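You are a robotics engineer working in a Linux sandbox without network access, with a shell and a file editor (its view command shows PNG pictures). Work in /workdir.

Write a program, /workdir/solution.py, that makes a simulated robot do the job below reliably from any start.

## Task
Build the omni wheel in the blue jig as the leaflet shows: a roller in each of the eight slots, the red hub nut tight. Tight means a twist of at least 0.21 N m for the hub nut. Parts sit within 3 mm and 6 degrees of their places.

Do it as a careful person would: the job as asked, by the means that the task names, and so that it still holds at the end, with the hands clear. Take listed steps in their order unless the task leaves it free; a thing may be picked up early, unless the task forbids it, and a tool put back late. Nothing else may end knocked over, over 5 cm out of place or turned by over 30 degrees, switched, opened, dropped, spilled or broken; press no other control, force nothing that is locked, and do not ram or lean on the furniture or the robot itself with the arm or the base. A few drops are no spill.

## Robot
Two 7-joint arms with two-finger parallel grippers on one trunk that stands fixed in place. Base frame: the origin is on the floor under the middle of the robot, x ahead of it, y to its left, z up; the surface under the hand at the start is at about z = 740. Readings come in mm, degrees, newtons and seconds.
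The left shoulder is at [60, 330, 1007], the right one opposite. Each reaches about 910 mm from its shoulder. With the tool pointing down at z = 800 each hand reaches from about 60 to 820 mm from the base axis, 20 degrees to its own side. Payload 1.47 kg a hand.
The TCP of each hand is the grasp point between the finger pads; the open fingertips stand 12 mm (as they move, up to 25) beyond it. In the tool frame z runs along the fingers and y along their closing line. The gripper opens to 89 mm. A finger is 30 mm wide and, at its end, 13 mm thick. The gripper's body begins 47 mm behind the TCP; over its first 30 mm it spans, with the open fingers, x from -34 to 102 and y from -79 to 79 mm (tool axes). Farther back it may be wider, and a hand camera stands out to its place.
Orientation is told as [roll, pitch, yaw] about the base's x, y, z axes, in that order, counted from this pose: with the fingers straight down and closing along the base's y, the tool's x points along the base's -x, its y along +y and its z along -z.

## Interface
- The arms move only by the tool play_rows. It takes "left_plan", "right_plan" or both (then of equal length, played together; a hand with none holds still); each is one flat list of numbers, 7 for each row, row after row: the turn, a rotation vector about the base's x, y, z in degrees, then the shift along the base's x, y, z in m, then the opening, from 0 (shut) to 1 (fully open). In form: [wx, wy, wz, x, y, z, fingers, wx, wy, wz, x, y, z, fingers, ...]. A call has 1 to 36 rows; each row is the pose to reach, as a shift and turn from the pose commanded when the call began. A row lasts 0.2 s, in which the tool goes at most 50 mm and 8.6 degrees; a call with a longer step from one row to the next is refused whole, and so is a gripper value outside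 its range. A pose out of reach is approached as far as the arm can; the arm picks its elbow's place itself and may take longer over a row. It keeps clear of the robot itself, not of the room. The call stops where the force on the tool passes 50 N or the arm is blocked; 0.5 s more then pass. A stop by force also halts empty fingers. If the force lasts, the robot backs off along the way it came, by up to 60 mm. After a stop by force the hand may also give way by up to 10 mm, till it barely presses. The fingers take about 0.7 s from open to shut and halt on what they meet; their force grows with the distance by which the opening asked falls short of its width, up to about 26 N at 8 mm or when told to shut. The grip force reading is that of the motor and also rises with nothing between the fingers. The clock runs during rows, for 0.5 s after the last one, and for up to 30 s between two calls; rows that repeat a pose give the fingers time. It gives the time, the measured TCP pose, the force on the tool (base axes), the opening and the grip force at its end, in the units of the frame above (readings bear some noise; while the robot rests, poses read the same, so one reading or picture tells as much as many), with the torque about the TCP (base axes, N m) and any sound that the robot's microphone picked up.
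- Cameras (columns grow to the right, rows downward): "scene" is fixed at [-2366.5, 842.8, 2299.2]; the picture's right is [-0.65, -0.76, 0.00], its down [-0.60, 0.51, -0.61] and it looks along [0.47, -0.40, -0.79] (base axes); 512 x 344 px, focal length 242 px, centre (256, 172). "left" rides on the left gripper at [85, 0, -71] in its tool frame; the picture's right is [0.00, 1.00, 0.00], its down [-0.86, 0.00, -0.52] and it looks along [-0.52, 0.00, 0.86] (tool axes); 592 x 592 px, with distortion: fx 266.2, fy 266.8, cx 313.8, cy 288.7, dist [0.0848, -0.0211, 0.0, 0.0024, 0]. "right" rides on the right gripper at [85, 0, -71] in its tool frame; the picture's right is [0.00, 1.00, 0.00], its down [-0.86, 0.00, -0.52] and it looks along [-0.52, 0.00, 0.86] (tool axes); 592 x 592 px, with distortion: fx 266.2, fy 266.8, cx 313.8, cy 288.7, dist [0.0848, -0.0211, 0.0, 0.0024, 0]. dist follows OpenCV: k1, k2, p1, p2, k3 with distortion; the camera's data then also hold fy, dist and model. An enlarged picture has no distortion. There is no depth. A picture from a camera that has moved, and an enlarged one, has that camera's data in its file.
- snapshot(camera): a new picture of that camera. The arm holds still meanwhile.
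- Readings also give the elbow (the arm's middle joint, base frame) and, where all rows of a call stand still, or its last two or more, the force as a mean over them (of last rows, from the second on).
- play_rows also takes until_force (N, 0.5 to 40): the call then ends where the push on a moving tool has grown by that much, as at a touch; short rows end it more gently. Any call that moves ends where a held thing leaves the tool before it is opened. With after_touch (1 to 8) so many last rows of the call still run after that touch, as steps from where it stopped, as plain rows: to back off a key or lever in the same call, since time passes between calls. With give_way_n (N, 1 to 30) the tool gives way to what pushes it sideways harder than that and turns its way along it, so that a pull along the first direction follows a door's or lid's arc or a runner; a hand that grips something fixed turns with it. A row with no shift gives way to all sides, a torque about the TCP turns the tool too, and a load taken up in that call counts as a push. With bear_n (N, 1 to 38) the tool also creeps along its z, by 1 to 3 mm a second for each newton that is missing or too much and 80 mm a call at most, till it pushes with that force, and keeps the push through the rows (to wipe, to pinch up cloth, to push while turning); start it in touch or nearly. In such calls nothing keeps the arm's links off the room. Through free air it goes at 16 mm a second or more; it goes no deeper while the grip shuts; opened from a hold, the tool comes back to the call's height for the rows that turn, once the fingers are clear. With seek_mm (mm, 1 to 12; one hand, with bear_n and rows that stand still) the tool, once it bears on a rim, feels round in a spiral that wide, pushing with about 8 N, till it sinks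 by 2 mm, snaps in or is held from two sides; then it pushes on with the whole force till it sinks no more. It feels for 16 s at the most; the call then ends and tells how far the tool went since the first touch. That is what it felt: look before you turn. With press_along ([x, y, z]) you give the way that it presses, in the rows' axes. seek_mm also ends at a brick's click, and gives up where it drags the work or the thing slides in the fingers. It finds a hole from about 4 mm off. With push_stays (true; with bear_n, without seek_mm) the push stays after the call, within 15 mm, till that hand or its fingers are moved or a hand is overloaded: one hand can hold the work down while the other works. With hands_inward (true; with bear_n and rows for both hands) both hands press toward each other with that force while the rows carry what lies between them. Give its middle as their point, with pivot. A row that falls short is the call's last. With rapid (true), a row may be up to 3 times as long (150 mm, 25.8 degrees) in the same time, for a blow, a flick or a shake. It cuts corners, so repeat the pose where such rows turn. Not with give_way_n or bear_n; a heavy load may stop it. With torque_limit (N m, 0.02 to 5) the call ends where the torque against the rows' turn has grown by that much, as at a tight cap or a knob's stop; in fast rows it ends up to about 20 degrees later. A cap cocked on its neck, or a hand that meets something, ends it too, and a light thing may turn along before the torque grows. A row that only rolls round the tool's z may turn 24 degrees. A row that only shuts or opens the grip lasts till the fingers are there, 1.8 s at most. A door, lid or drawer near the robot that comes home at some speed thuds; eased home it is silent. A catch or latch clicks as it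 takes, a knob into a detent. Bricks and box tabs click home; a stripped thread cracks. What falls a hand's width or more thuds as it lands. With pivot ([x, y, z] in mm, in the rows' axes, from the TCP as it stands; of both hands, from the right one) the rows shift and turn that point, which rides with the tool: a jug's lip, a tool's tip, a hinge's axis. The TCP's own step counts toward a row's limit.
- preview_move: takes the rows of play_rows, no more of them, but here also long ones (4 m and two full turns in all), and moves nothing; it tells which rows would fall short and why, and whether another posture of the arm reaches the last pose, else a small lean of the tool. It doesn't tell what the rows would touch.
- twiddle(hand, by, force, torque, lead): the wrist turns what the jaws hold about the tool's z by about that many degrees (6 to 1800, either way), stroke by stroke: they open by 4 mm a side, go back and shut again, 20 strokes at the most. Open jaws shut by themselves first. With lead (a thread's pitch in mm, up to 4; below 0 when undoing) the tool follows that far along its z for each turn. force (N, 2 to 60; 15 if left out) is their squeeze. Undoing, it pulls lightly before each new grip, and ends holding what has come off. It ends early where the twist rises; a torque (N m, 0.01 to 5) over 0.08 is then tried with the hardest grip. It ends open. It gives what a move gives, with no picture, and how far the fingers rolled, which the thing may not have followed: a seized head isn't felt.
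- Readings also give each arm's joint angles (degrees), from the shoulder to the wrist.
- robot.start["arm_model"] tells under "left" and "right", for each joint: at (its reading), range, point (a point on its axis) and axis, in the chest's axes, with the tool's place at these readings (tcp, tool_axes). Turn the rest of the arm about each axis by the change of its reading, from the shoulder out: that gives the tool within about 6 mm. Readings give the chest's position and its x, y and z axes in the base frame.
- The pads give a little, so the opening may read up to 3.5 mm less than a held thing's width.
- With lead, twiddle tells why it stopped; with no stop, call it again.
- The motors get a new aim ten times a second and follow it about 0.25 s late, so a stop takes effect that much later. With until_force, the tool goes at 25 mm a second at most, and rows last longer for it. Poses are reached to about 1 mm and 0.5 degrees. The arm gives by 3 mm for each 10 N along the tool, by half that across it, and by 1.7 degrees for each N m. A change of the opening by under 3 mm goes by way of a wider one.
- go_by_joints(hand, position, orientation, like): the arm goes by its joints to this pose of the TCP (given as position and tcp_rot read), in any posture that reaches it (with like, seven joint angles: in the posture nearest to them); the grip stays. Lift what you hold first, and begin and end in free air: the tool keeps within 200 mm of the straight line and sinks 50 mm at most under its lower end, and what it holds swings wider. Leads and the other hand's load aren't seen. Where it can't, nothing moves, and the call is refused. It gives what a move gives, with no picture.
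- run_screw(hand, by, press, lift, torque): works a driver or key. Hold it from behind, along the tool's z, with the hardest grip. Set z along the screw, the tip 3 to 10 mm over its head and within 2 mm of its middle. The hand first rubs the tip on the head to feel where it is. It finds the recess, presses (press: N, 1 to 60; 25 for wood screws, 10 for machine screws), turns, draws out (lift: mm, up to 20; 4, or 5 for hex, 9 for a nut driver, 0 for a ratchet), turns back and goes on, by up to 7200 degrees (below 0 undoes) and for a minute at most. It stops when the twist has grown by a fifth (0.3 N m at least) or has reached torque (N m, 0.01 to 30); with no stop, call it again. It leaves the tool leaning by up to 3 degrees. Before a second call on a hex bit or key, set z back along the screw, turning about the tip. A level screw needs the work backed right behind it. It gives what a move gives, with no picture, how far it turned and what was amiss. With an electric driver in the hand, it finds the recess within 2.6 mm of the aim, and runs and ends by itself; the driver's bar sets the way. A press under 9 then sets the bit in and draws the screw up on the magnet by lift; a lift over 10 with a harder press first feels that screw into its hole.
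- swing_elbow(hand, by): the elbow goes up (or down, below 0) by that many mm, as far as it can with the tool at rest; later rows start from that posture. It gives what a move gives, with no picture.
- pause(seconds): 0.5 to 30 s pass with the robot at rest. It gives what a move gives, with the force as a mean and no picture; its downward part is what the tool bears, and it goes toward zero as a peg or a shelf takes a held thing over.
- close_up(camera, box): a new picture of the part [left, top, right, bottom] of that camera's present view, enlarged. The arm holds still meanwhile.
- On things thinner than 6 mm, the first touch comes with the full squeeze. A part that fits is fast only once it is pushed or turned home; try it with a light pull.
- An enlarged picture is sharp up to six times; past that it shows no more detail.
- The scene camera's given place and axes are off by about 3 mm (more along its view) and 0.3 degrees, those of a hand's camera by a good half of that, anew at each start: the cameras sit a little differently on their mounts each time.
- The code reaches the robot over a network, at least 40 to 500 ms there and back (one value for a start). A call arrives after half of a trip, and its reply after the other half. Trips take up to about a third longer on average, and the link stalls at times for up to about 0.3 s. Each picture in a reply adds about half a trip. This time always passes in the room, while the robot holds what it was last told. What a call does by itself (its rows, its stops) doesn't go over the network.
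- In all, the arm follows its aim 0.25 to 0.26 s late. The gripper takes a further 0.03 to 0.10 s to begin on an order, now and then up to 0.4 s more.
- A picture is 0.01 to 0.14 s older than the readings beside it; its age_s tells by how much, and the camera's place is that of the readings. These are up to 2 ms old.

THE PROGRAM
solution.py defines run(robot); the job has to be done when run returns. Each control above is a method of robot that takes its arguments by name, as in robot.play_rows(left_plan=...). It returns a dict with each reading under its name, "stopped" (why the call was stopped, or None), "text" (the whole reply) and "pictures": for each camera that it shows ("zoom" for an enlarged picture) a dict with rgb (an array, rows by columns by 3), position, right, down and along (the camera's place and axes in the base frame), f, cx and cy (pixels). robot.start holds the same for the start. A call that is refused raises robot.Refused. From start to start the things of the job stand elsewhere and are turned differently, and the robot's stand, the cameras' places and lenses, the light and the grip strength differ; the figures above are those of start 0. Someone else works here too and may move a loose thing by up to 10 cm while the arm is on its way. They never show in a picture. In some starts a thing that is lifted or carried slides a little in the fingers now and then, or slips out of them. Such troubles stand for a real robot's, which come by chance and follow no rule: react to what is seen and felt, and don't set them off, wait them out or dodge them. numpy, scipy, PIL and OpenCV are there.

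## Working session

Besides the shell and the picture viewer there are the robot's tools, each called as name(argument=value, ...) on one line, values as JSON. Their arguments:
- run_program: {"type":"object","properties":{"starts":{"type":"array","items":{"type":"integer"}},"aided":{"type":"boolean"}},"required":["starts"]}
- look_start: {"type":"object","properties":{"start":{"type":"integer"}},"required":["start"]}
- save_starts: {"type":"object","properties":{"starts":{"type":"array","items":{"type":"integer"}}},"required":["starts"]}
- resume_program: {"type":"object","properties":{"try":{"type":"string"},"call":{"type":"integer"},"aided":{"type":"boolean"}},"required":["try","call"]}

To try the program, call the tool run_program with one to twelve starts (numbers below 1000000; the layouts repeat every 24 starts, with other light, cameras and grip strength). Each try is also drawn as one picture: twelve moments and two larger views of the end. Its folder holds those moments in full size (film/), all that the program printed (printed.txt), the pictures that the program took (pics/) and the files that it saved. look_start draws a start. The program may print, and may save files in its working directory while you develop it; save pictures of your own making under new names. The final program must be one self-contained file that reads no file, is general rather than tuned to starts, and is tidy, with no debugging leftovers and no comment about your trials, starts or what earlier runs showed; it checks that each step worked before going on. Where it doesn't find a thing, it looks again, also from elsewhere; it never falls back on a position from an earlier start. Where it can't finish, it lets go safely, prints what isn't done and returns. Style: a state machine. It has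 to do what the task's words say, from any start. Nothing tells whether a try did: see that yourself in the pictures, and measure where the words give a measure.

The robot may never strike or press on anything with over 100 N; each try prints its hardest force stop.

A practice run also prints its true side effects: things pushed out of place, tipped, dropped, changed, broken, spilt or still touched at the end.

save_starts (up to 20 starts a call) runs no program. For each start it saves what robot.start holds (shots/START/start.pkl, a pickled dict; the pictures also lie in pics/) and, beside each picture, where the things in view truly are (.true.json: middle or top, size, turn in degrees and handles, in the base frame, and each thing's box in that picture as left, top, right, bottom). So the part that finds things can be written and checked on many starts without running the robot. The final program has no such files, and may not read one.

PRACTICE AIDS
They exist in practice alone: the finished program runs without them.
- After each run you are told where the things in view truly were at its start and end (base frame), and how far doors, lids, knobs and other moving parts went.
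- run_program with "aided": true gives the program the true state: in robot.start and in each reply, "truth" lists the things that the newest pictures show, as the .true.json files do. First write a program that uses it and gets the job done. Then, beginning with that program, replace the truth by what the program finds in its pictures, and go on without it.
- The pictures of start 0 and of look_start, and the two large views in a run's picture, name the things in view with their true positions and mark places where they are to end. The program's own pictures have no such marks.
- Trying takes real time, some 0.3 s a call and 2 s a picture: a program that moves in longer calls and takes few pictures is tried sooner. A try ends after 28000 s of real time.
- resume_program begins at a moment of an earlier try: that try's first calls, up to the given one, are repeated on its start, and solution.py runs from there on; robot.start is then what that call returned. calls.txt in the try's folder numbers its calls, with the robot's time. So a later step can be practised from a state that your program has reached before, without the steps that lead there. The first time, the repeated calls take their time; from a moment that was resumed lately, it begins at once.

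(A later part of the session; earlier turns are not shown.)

run_program(starts=[48,49,50,51,52,53,54,55,56,57,58,59])

```text
start 48: the program ran to its end; ended at 1118 s after 380 calls; force stops 0; side effects: none; picture: runs/026_start48/film.png
truly, at the start (base frame, mm): lower spoke plate middle [581.0, -4.0, 766.0], turned -58.0 degrees; upper spoke plate middle [581.0, 156.0, 748.0], turned 59.0 degrees; wheel roller middle [538.0, -123.0, 761.0], turned 7.0 degrees; wheel roller middle [544.0, -167.0, 761.0], turned 7.0 degrees; wheel roller middle [549.0, -211.0, 761.0], turned 7.0 degrees; wheel roller middle [555.0, -254.0, 761.0], turned 7.0 degrees; wheel roller middle [666.0, -126.0, 761.0], turned 13.0 degrees; wheel roller middle [676.0, -169.0, 761.0], turned 13.0 degrees; wheel roller middle [686.0, -212.0, 761.0], turned 13.0 degrees; wheel roller middle [696.0, -255.0, 761.0], turned 13.0 degrees; roller rack middle [546.0, -189.0, 751.0], turned -83.0 degrees; roller rack middle [681.0, -191.0, 751.0], turned -77.0 degrees
truly, at the end (base frame, mm): lower spoke plate middle [680.0, 50.0, 789.0], turned -92.0 degrees; upper spoke plate middle [680.0, 50.0, 794.0], turned 43.0 degrees; wheel roller middle [679.0, 8.0, 783.0], turned -2.0 degrees; wheel roller middle [649.0, 22.0, 783.0], turned -47.0 degrees; wheel roller middle [710.0, 79.0, 783.0], turned -47.0 degrees; wheel roller middle [638.0, 51.0, 783.0], turned 88.0 degrees; wheel roller middle [651.0, 80.0, 783.0], turned 43.0 degrees; wheel roller middle [681.0, 91.0, 783.0], turned -2.0 degrees; hub nut middle [680.0, 50.0, 808.0], turned -116.0 degrees
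SET_UPPER: the left arm did not get through: stopped in row 11 (left hand): the held thing left the tool; the commanded pose is now the measured one
TAKE_UPPER: the upper plate is not where it was
TAKE_UPPER: the upper plate is not where it was
TAKE_UPPER: the upper plate is not where it was
TAKE_UPPER: the upper plate is not where it was
TAKE_UPPER: the upper plate is not where it was
The wheel is built and its nut is tight.

start 49: the program ran to its end; ended at 602 s after 211 calls; force stops 0; side effects: none; picture: runs/026_start49/film.png
truly, at the start (base frame, mm): lower spoke plate middle [592.0, 6.0, 766.0], turned -51.0 degrees; upper spoke plate middle [632.0, 226.0, 748.0], turned 103.0 degrees; wheel roller middle [586.0, -275.0, 761.0], turned -17.0 degrees; wheel roller middle [573.0, -317.0, 761.0], turned -17.0 degrees; wheel roller middle [560.0, -359.0, 761.0], turned -17.0 degrees; wheel roller middle [547.0, -401.0, 761.0], turned -17.0 degrees; wheel roller middle [709.0, -280.0, 761.0], turned -11.0 degrees; wheel roller middle [700.0, -323.0, 761.0], turned -11.0 degrees; wheel roller middle [692.0, -366.0, 761.0], turned -11.0 degrees; wheel roller middle [683.0, -410.0, 761.0], turned -11.0 degrees; hub nut middle [740.0, 43.0, 746.0], turned 1.0 degrees; roller rack middle [566.0, -339.0, 751.0], turned -107.0 degrees; roller rack middle [696.0, -345.0, 751.0], turned -101.0 degrees
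truly, at the end (base frame, mm): lower spoke plate middle [680.0, -100.0, 789.0], turned -92.0 degrees; upper spoke plate middle [680.0, -100.0, 794.0], turned 88.0 degrees; wheel roller middle [678.0, -142.0, 783.0], turned -2.0 degrees; wheel roller middle [651.0, -70.0, 783.0], turned 43.0 degrees; wheel roller middle [638.0, -99.0, 783.0], turned -92.0 degrees; wheel roller middle [681.0, -59.0, 783.0], turned -2.0 degrees; wheel roller middle [649.0, -129.0, 783.0], turned -47.0 degrees; wheel roller middle [709.0, -131.0, 783.0], turned 43.0 degrees; hub nut middle [680.0, -100.0, 808.0], turned 119.0 degrees; roller rack middle [566.0, -339.0, 751.0], turned -107.0 degrees
The wheel is built and its nut is tight.

start 50: the program ran to its end; ended at 643 s after 199 calls; force stops 0; side effects: none; picture: runs/026_start50/film.png
truly, at the start (base frame, mm): lower spoke plate middle [569.0, 221.0, 766.0], turned 165.0 degrees; upper spoke plate middle [551.0, 35.0, 748.0], turned -123.0 degrees; wheel roller middle [570.0, -146.0, 761.0], turned 9.0 degrees; wheel roller middle [577.0, -189.0, 761.0], turned 9.0 degrees; wheel roller middle [584.0, -232.0, 761.0], turned 9.0 degrees; wheel roller middle [592.0, -276.0, 761.0], turned 9.0 degrees; wheel roller middle [713.0, -113.0, 761.0], turned 14.0 degrees; wheel roller middle [723.0, -156.0, 761.0], turned 14.0 degrees; wheel roller middle [734.0, -198.0, 761.0], turned 14.0 degrees; wheel roller middle [745.0, -241.0, 761.0], turned 14.0 degrees; hub nut middle [742.0, 308.0, 746.0], turned 101.0 degrees; roller rack middle [581.0, -211.0, 751.0], turned -81.0 degrees; roller rack middle [729.0, -177.0, 751.0], turned -76.0 degrees
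truly, at the end (base frame, mm): lower spoke plate middle [680.0, 0.0, 789.0], turned 178.0 degrees; upper spoke plate middle [680.0, 0.0, 794.0], turned -137.0 degrees; wheel roller middle [651.0, 30.0, 783.0], turned 43.0 degrees; wheel roller middle [649.0, -29.0, 783.0], turned -47.0 degrees; wheel roller middle [681.0, 41.0, 783.0], turned -2.0 degrees; wheel roller middle [710.0, 28.0, 783.0], turned -47.0 degrees; wheel roller middle [678.0, -42.0, 783.0], turned -2.0 degrees; wheel roller middle [638.0, 1.0, 783.0], turned 88.0 degrees; wheel roller middle [709.0, -31.0, 783.0], turned 43.0 degrees; wheel roller middle [722.0, -2.0, 783.0], turned 89.0 degrees; hub nut middle [680.0, 0.0, 808.0], turned 55.0 degrees; ball dish middle [770.0, 920.0, 749.0], turned -90.0 degrees
The wheel is built and its nut is tight.

start 51: the program ran to its end; ended at 614 s after 215 calls; force stops 0; side effects: none; picture: runs/026_start51/film.png
truly, at the start (base frame, mm): lower spoke plate middle [638.0, -67.0, 766.0], turned 85.0 degrees; upper spoke plate middle [802.0, -72.0, 748.0], turned -116.0 degrees; wheel roller middle [606.0, -271.0, 761.0], turned -16.0 degrees; wheel roller middle [594.0, -314.0, 761.0], turned -16.0 degrees; wheel roller middle [582.0, -356.0, 761.0], turned -16.0 degrees; wheel roller middle [569.0, -398.0, 761.0], turned -16.0 degrees; wheel roller middle [747.0, -355.0, 761.0], turned 3.0 degrees; wheel roller middle [749.0, -399.0, 761.0], turned 3.0 degrees; wheel roller middle [751.0, -443.0, 761.0], turned 3.0 degrees; wheel roller middle [753.0, -487.0, 761.0], turned 3.0 degrees; hub nut middle [700.0, 304.0, 746.0], turned 25.0 degrees; orange ball middle [699.0, 121.0, 765.0], turned 136.0 degrees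; ball dish middle [699.0, 121.0, 749.0], turned -128.0 degrees; roller rack middle [588.0, -335.0, 751.0], turned -106.0 degrees
truly, at the end (base frame, mm): lower spoke plate middle [680.0, -150.0, 789.0], turned 88.0 degrees; upper spoke plate middle [680.0, -150.0, 794.0], turned -92.0 degrees; wheel roller middle [681.0, -109.0, 783.0], turned -2.0 degrees; wheel roller middle [678.0, -192.0, 783.0], turned -2.0 degrees; wheel roller middle [711.0, -122.0, 783.0], turned -47.0 degrees; wheel roller middle [649.0, -179.0, 783.0], turned -47.0 degrees; wheel roller middle [651.0, -120.0, 783.0], turned 44.0 degrees; wheel roller middle [638.0, -148.0, 783.0], turned -93.0 degrees; wheel roller middle [722.0, -151.0, 783.0], turned 88.0 degrees; hub nut middle [680.0, -150.0, 808.0], turned -22.0 degrees; ball dish middle [770.0, 770.0, 749.0], turned -90.0 degrees; roller rack middle [586.0, -334.0, 751.0], turned -107.0 degrees; roller rack middle [748.0, -420.0, 751.0], turned -87.0 degrees
The wheel is built and its nut is tight.

start 52: the program ran to its end; ended at 599 s after 202 calls; force stops 0; side effects: none; picture: runs/026_start52/film.png
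truly, at the start (base frame, mm): lower spoke plate middle [552.0, -59.0, 766.0], turned 93.0 degrees; upper spoke plate middle [617.0, 130.0, 748.0], turned 41.0 degrees; wheel roller middle [651.0, -170.0, 761.0], turned 0.0 degrees; wheel roller middle [651.0, -214.0, 761.0], turned 0.0 degrees; wheel roller middle [650.0, -258.0, 761.0], turned 0.0 degrees; wheel roller middle [650.0, -302.0, 761.0], turned 0.0 degrees; wheel roller middle [744.0, -98.0, 761.0], turned -4.0 degrees; wheel roller middle [741.0, -142.0, 761.0], turned -4.0 degrees; wheel roller middle [738.0, -186.0, 761.0], turned -4.0 degrees; wheel roller middle [735.0, -230.0, 761.0], turned -4.0 degrees; hub nut middle [706.0, 431.0, 746.0], turned -114.0 degrees; roller rack middle [650.0, -237.0, 751.0], turned -90.0 degrees
truly, at the end (base frame, mm): lower spoke plate middle [680.0, 0.0, 789.0], turned 88.0 degrees; upper spoke plate middle [680.0, 0.0, 794.0], turned 43.0 degrees; wheel roller middle [649.0, -29.0, 783.0], turned -47.0 degrees; wheel roller middle [709.0, -31.0, 783.0], turned 44.0 degrees; wheel roller middle [722.0, -2.0, 783.0], turned -92.0 degrees; wheel roller middle [711.0, 28.0, 783.0], turned -47.0 degrees; wheel roller middle [638.0, 0.0, 783.0], turned -92.0 degrees; wheel roller middle [679.0, -42.0, 783.0], turned -2.0 degrees; wheel roller middle [651.0, 30.0, 783.0], turned 43.0 degrees; wheel roller middle [681.0, 42.0, 783.0], turned -2.0 degrees; hub nut middle [680.0, 0.0, 808.0], turned -155.0 degrees; ball dish middle [770.0, 920.0, 749.0], turned -90.0 degrees
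SET_ROLLER: the right arm did not get through: stopped in row 15 (right hand): the held thing left the tool; the commanded pose is now the measured one
The wheel is built and its nut is tight.

start 53: the program ran to its end; ended at 592 s after 211 calls; force stops 0; side effects: none; picture: runs/026_start53/film.png
truly, at the start (base frame, mm): lower spoke plate middle [579.0, 19.0, 766.0], turned 142.0 degrees; upper spoke plate middle [618.0, 206.0, 748.0], turned 14.0 degrees; wheel roller middle [533.0, -133.0, 761.0], turned -2.0 degrees; wheel roller middle [532.0, -177.0, 761.0], turned -2.0 degrees; wheel roller middle [531.0, -221.0, 761.0], turned -2.0 degrees; wheel roller middle [529.0, -265.0, 761.0], turned -2.0 degrees; wheel roller middle [721.0, -238.0, 761.0], turned -29.0 degrees; wheel roller middle [700.0, -277.0, 761.0], turned -29.0 degrees; wheel roller middle [679.0, -316.0, 761.0], turned -29.0 degrees; wheel roller middle [658.0, -354.0, 761.0], turned -29.0 degrees; hub nut middle [613.0, 327.0, 746.0], turned 61.0 degrees; roller rack middle [531.0, -200.0, 751.0], turned -92.0 degrees; roller rack middle [689.0, -297.0, 751.0], turned -119.0 degrees
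truly, at the end (base frame, mm): lower spoke plate middle [680.0, -50.0, 789.0], turned 178.0 degrees; upper spoke plate middle [680.0, -51.0, 794.0], turned -3.0 degrees; wheel roller middle [678.0, -92.0, 783.0], turned -1.0 degrees; wheel roller middle [709.0, -81.0, 783.0], turned 43.0 degrees; wheel roller middle [651.0, -20.0, 783.0], turned 43.0 degrees; wheel roller middle [649.0, -79.0, 783.0], turned -46.0 degrees; wheel roller middle [638.0, -49.0, 783.0], turned -93.0 degrees; wheel roller middle [722.0, -52.0, 783.0], turned -92.0 degrees; hub nut middle [680.0, -50.0, 808.0], turned 36.0 degrees; ball dish middle [770.0, 870.0, 749.0], turned -90.0 degrees
The wheel is built and its nut is tight.

start 54: the program ran to its end; ended at 695 s after 227 calls; force stops 0; side effects: none; picture: runs/026_start54/film.png
truly, at the start (base frame, mm): lower spoke plate middle [604.0, -55.0, 766.0], turned 177.0 degrees; upper spoke plate middle [651.0, 181.0, 748.0], turned -162.0 degrees; wheel roller middle [643.0, -242.0, 761.0], turned -4.0 degrees; wheel roller middle [639.0, -286.0, 761.0], turned -4.0 degrees; wheel roller middle [636.0, -330.0, 761.0], turned -4.0 degrees; wheel roller middle [633.0, -374.0, 761.0], turned -4.0 degrees; wheel roller middle [727.0, -148.0, 761.0], turned 24.0 degrees; wheel roller middle [763.0, -229.0, 761.0], turned 24.0 degrees; wheel roller middle [782.0, -269.0, 761.0], turned 24.0 degrees; hub nut middle [804.0, 24.0, 746.0], turned 49.0 degrees; roller rack middle [638.0, -309.0, 751.0], turned -94.0 degrees; orange ball middle [714.0, 339.0, 765.0], turned -160.0 degrees; ball dish middle [714.0, 339.0, 749.0], turned -64.0 degrees
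truly, at the end (base frame, mm): lower spoke plate middle [680.0, -50.0, 789.0], turned 178.0 degrees; upper spoke plate middle [680.0, -50.0, 794.0], turned 178.0 degrees; wheel roller middle [678.0, -92.0, 783.0], turned -2.0 degrees; wheel roller middle [650.0, -79.0, 783.0], turned -47.0 degrees; wheel roller middle [638.0, -49.0, 783.0], turned -92.0 degrees; wheel roller middle [711.0, -22.0, 783.0], turned -47.0 degrees; wheel roller middle [651.0, -20.0, 783.0], turned 43.0 degrees; wheel roller middle [709.0, -80.0, 783.0], turned 43.0 degrees; wheel roller middle [682.0, -8.0, 783.0], turned -2.0 degrees; wheel roller middle [722.0, -52.0, 783.0], turned 88.0 degrees; hub nut middle [680.0, -50.0, 808.0], turned 18.0 degrees
TAKE_ROLLER: the roller is not where it was
The wheel is built and its nut is tight.

start 55: the program ran to its end; ended at 603 s after 215 calls; force stops 0; side effects: none; picture: runs/026_start55/film.png
truly, at the start (base frame, mm): lower spoke plate middle [590.0, -54.0, 766.0], turned -44.0 degrees; upper spoke plate middle [593.0, 114.0, 748.0], turned -143.0 degrees; wheel roller middle [551.0, -260.0, 761.0], turned 4.0 degrees; wheel roller middle [555.0, -304.0, 761.0], turned 4.0 degrees; wheel roller middle [558.0, -348.0, 761.0], turned 4.0 degrees; wheel roller middle [561.0, -392.0, 761.0], turned 4.0 degrees; wheel roller middle [801.0, -192.0, 761.0], turned -24.0 degrees; wheel roller middle [783.0, -232.0, 761.0], turned -24.0 degrees; wheel roller middle [766.0, -273.0, 761.0], turned -24.0 degrees; wheel roller middle [748.0, -313.0, 761.0], turned -24.0 degrees; hub nut middle [721.0, 192.0, 746.0], turned -75.0 degrees; roller rack middle [556.0, -326.0, 751.0], turned -86.0 degrees; roller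 rack middle [774.0, -253.0, 751.0], turned -114.0 degrees
truly, at the end (base frame, mm): lower spoke plate middle [680.0, -100.0, 789.0], turned -1.0 degrees; upper spoke plate middle [680.0, -100.0, 794.0], turned -137.0 degrees; wheel roller middle [681.0, -58.0, 783.0], turned -1.0 degrees; wheel roller middle [679.0, -142.0, 783.0], turned -2.0 degrees; wheel roller middle [651.0, -70.0, 783.0], turned 43.0 degrees; wheel roller middle [709.0, -130.0, 783.0], turned 44.0 degrees; wheel roller middle [722.0, -100.0, 783.0], turned -91.0 degrees; wheel roller middle [638.0, -99.0, 783.0], turned -92.0 degrees; wheel roller middle [710.0, -71.0, 783.0], turned -46.0 degrees; wheel roller middle [650.0, -129.0, 783.0], turned -47.0 degrees; hub nut middle [680.0, -100.0, 808.0], turned -112.0 degrees; ball dish middle [770.0, 820.0, 749.0], turned -90.0 degrees; roller rack middle [556.0, -326.0, 751.0], turned -86.0 degrees
The wheel is built and its nut is tight.

start 56: the program ran to its end; ended at 630 s after 215 calls; force stops 0; side effects: none; picture: runs/026_start56/film.png
truly, at the start (base frame, mm): lower spoke plate middle [594.0, 0.0, 766.0], turned -48.0 degrees; upper spoke plate middle [580.0, 192.0, 748.0], turned 3.0 degrees; wheel roller middle [645.0, -211.0, 761.0], turned -23.0 degrees; wheel roller middle [627.0, -251.0, 761.0], turned -23.0 degrees; wheel roller middle [610.0, -292.0, 761.0], turned -23.0 degrees; wheel roller middle [593.0, -332.0, 761.0], turned -23.0 degrees; wheel roller middle [754.0, -200.0, 761.0], turned 7.0 degrees; wheel roller middle [759.0, -244.0, 761.0], turned 7.0 degrees; wheel roller middle [764.0, -288.0, 761.0], turned 7.0 degrees; wheel roller middle [769.0, -332.0, 761.0],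 turned 7.0 degrees; hub nut middle [835.0, 277.0, 746.0], turned 65.0 degrees
truly, at the end (base frame, mm): lower spoke plate middle [680.0, -50.0, 789.0], turned -92.0 degrees; upper spoke plate middle [680.0, -50.0, 794.0], turned -2.0 degrees; wheel roller middle [650.0, -79.0, 783.0], turned -47.0 degrees; wheel roller middle [651.0, -20.0, 783.0], turned 43.0 degrees; wheel roller middle [710.0, -21.0, 783.0], turned -47.0 degrees; wheel roller middle [722.0, -51.0, 783.0], turned -92.0 degrees; wheel roller middle [681.0, -8.0, 783.0], turned -1.0 degrees; wheel roller middle [638.0, -49.0, 783.0], turned 88.0 degrees; hub nut middle [680.0, -50.0, 808.0], turned 30.0 degrees; ball dish middle [770.0, 870.0, 749.0], turned -90.0 degrees
The wheel is built and its nut is tight.

start 57: the simulator could not run this start; take another

start 58: the program ran to its end; ended at 586 s after 212 calls; force stops 0; side effects: none; picture: runs/026_start58/film.png
truly, at the start (base frame, mm): lower spoke plate middle [562.0, -58.0, 766.0], turned 156.0 degrees; upper spoke plate middle [716.0, -6.0, 748.0], turned 72.0 degrees; wheel roller middle [638.0, -289.0, 761.0], turned -26.0 degrees; wheel roller middle [620.0, -329.0, 761.0], turned -26.0 degrees; wheel roller middle [601.0, -369.0, 761.0], turned -26.0 degrees; wheel roller middle [582.0, -408.0, 761.0], turned -26.0 degrees; wheel roller middle [797.0, -339.0, 761.0], turned -28.0 degrees; wheel roller middle [776.0, -378.0, 761.0], turned -28.0 degrees; wheel roller middle [755.0, -416.0, 761.0], turned -28.0 degrees; wheel roller middle [734.0, -455.0, 761.0], turned -28.0 degrees; hub nut middle [738.0, 123.0, 746.0], turned -120.0 degrees; roller rack middle [610.0, -349.0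, 751.0], turned -116.0 degrees
truly, at the end (base frame, mm): lower spoke plate middle [680.0, -150.0, 789.0], turned 178.0 degrees; upper spoke plate middle [680.0, -150.0, 794.0], turned 43.0 degrees; wheel roller middle [711.0, -122.0, 783.0], turned -47.0 degrees; wheel roller middle [650.0, -179.0, 783.0], turned -46.0 degrees; wheel roller middle [681.0, -109.0, 783.0], turned -2.0 degrees; wheel roller middle [679.0, -192.0, 783.0], turned -1.0 degrees; wheel roller middle [651.0, -120.0, 783.0], turned 43.0 degrees; wheel roller middle [638.0, -149.0, 783.0], turned -92.0 degrees; hub nut middle [680.0, -150.0, 808.0], turned -155.0 degrees; ball dish middle [770.0, 770.0, 749.0], turned -90.0 degrees; roller rack middle [610.0, -348.0, 751.0], turned -115.0 degrees
The wheel is built and its nut is tight.

start 59: the program ran to its end; ended at 566 s after 199 calls; force stops 0; side effects: none; picture: runs/026_start59/film.png
truly, at the start (base frame, mm): lower spoke plate middle [591.0, 125.0, 766.0], turned -125.0 degrees; upper spoke plate middle [777.0, 9.0, 748.0], turned -18.0 degrees; wheel roller middle [553.0, -208.0, 761.0], turned 1.0 degrees; wheel roller middle [554.0, -252.0, 761.0], turned 1.0 degrees; wheel roller middle [554.0, -296.0, 761.0], turned 1.0 degrees; wheel roller middle [555.0, -340.0, 761.0], turned 1.0 degrees; wheel roller middle [704.0, -251.0, 761.0], turned -18.0 degrees; wheel roller middle [691.0, -293.0, 761.0], turned -18.0 degrees; wheel roller middle [677.0, -335.0, 761.0], turned -18.0 degrees; wheel roller middle [664.0, -377.0, 761.0], turned -18.0 degrees; hub nut middle [570.0, -127.0, 746.0], turned -173.0 degrees; roller rack middle [554.0, -274.0, 751.0], turned -89.0 degrees; roller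 rack middle [684.0, -314.0, 751.0], turned -108.0 degrees
truly, at the end (base frame, mm): lower spoke plate middle [680.0, -150.0, 789.0], turned 178.0 degrees; upper spoke plate middle [680.0, -150.0, 794.0], turned -2.0 degrees; wheel roller middle [681.0, -108.0, 783.0], turned -1.0 degrees; wheel roller middle [678.0, -192.0, 783.0], turned -1.0 degrees; wheel roller middle [651.0, -120.0, 783.0], turned 43.0 degrees; wheel roller middle [710.0, -121.0, 783.0], turned -46.0 degrees; wheel roller middle [649.0, -179.0, 783.0], turned -46.0 degrees; wheel roller middle [638.0, -150.0, 783.0], turned -93.0 degrees; hub nut middle [680.0, -150.0, 808.0], turned 159.0 degrees; ball dish middle [770.0, 770.0, 749.0], turned -90.0 degrees
The wheel is built and its nut is tight.
```

```bash
cd /workdir; ls; ls runs | tail -15; cat dev/sum.sh; dev/sum.sh 026 | head -80
```

```text
dev
pics
runs
shots
solution.py
start0
024_start47
025_start40
025_start41
026_start48
026_start49
026_start50
026_start51
026_start52
026_start53
026_start54
026_start55
026_start56
026_start57
026_start58
026_start59
#!/bin/bash
# short summary of a batch
for r in /workdir/runs/$1_*; do
  echo -n "$(basename $r) joints=$(grep -c go_by_joints $r/calls.txt) "
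  grep STATE $r/log.txt | grep -vE "ROLLER|CALIB|TAKE_|START_NUT|LEAVE" | awk '{printf "%s:%s ", substr($2,1,7),$3}'
  echo -n "| gap $(grep '^nut' $r/log.txt | tail -1 | awk '{print $NF}')"
  echo " | dark $(grep '^seated' $r/log.txt | tail -8 | awk '{print $(NF-1)}' | sort -n | head -1) q $(grep '^seated' $r/log.txt | tail -8 | awk '{print $NF}' | sort -n | head -1)"
done
026_start48 joints=9 SURVEY:0 SET_LOW:35 INSPECT:152 SET_UPP:161 RECOVER:162 SURVEY:164 SEARCH:179 INSPECT:190 RECOVER:194 SURVEY:196 SEARCH:211 INSPECT:216 RECOVER:220 SURVEY:222 SEARCH:237 INSPECT:242 RECOVER:246 SURVEY:248 SEARCH:263 INSPECT:268 RECOVER:272 SURVEY:274 SEARCH:289 INSPECT:294 RECOVER:298 SURVEY:300 SEARCH:315 TIDY:324 INSPECT:338 SET_UPP:346 TIGHTEN:364 CHECK_N:373 | gap 0.47 | dark 1 q 0.65
026_start49 joints=2 SURVEY:0 SET_LOW:36 INSPECT:150 SET_UPP:159 TIDY:166 TIGHTEN:194 CHECK_N:204 | gap 0.24 | dark 1 q 0.62
026_start50 joints=2 SURVEY:0 SET_LOW:38 INSPECT:154 SET_UPP:162 TIGHTEN:181 CHECK_N:192 | gap 0.71 | dark 1 q 0.68
026_start51 joints=2 SURVEY:0 SET_LOW:34 INSPECT:154 SET_UPP:162 TIDY:169 TIGHTEN:196 CHECK_N:208 | gap -0.04 | dark 1 q 0.68
026_start52 joints=3 SURVEY:0 SET_LOW:36 RECOVER:89 SURVEY:91 INSPECT:101 INSPECT:156 SET_UPP:165 TIGHTEN:185 CHECK_N:195 | gap 0.39 | dark 1 q 0.6
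026_start53 joints=2 SURVEY:0 SET_LOW:35 INSPECT:152 SET_UPP:161 TIDY:168 TIGHTEN:194 CHECK_N:204 | gap 0.92 | dark 1 q 0.68
026_start54 joints=3 SURVEY:0 SET_LOW:36 RECOVER:75 SURVEY:77 INSPECT:86 INSPECT:167 SET_UPP:176 TIDY:183 TIGHTEN:209 CHECK_N:220 | gap 0.7 | dark 1 q 0.76
026_start55 joints=2 SURVEY:0 SET_LOW:36 INSPECT:152 SET_UPP:161 TIDY:168 TIGHTEN:196 CHECK_N:208 | gap 0.55 | dark 1 q 0.58
026_start56 joints=2 SURVEY:0 SET_LOW:36 INSPECT:153 SET_UPP:161 TIDY:168 TIGHTEN:195 CHECK_N:208 | gap 0.22 | dark 1 q 0.74
026_start57 joints= SURVEY:0 SET_LOW:35 INSPECT:153 SET_UPP:162 RECOVER:177 SURVEY:179 SEARCH:185 TIDY:193 RECOVER:202 SURVEY:204 SEARCH:210 TIDY:218 INSPECT:232 TIGHTEN:245 RECOVER:274 SURVEY:276 INSPECT:280 TIGHTEN:283 RECOVER:311 SURVEY:313 INSPECT:317 TIGHTEN:320 RECOVER:348 SURVEY:350 INSPECT:354 TIGHTEN:357 RECOVER:385 SURVEY:387 INSPECT:391 TIGHTEN:394 RECOVER:422 SURVEY:424 INSPECT:428 TIGHTEN:431 RECOVER:459 SURVEY:461 INSPECT:465 TIGHTEN:468 RECOVER:497 SURVEY:499 INSPECT:503 TIGHTEN:506 RECOVER:535 SURVEY:537 INSPECT:541 TIGHTEN:544 RECOVER:574 SURVEY:576 INSPECT:580 TIGHTEN:583 RECOVER:611 SURVEY:613 INSPECT:617 TIGHTEN:620 | gap 0.6 | dark 1 q 0.63
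026_start58 joints=2 SURVEY:0 SET_LOW:36 INSPECT:153 SET_UPP:161 TIDY:168 TIGHTEN:195 CHECK_N:205 | gap 0.17 | dark 1 q 0.68
026_start59 joints=2 SURVEY:0 SET_LOW:37 INSPECT:153 SET_UPP:161 TIGHTEN:180 CHECK_N:192 | gap 0.36 | dark 1 q 0.7grep: /workdir/runs/026_start57/calls.txt: No such file or directory
```

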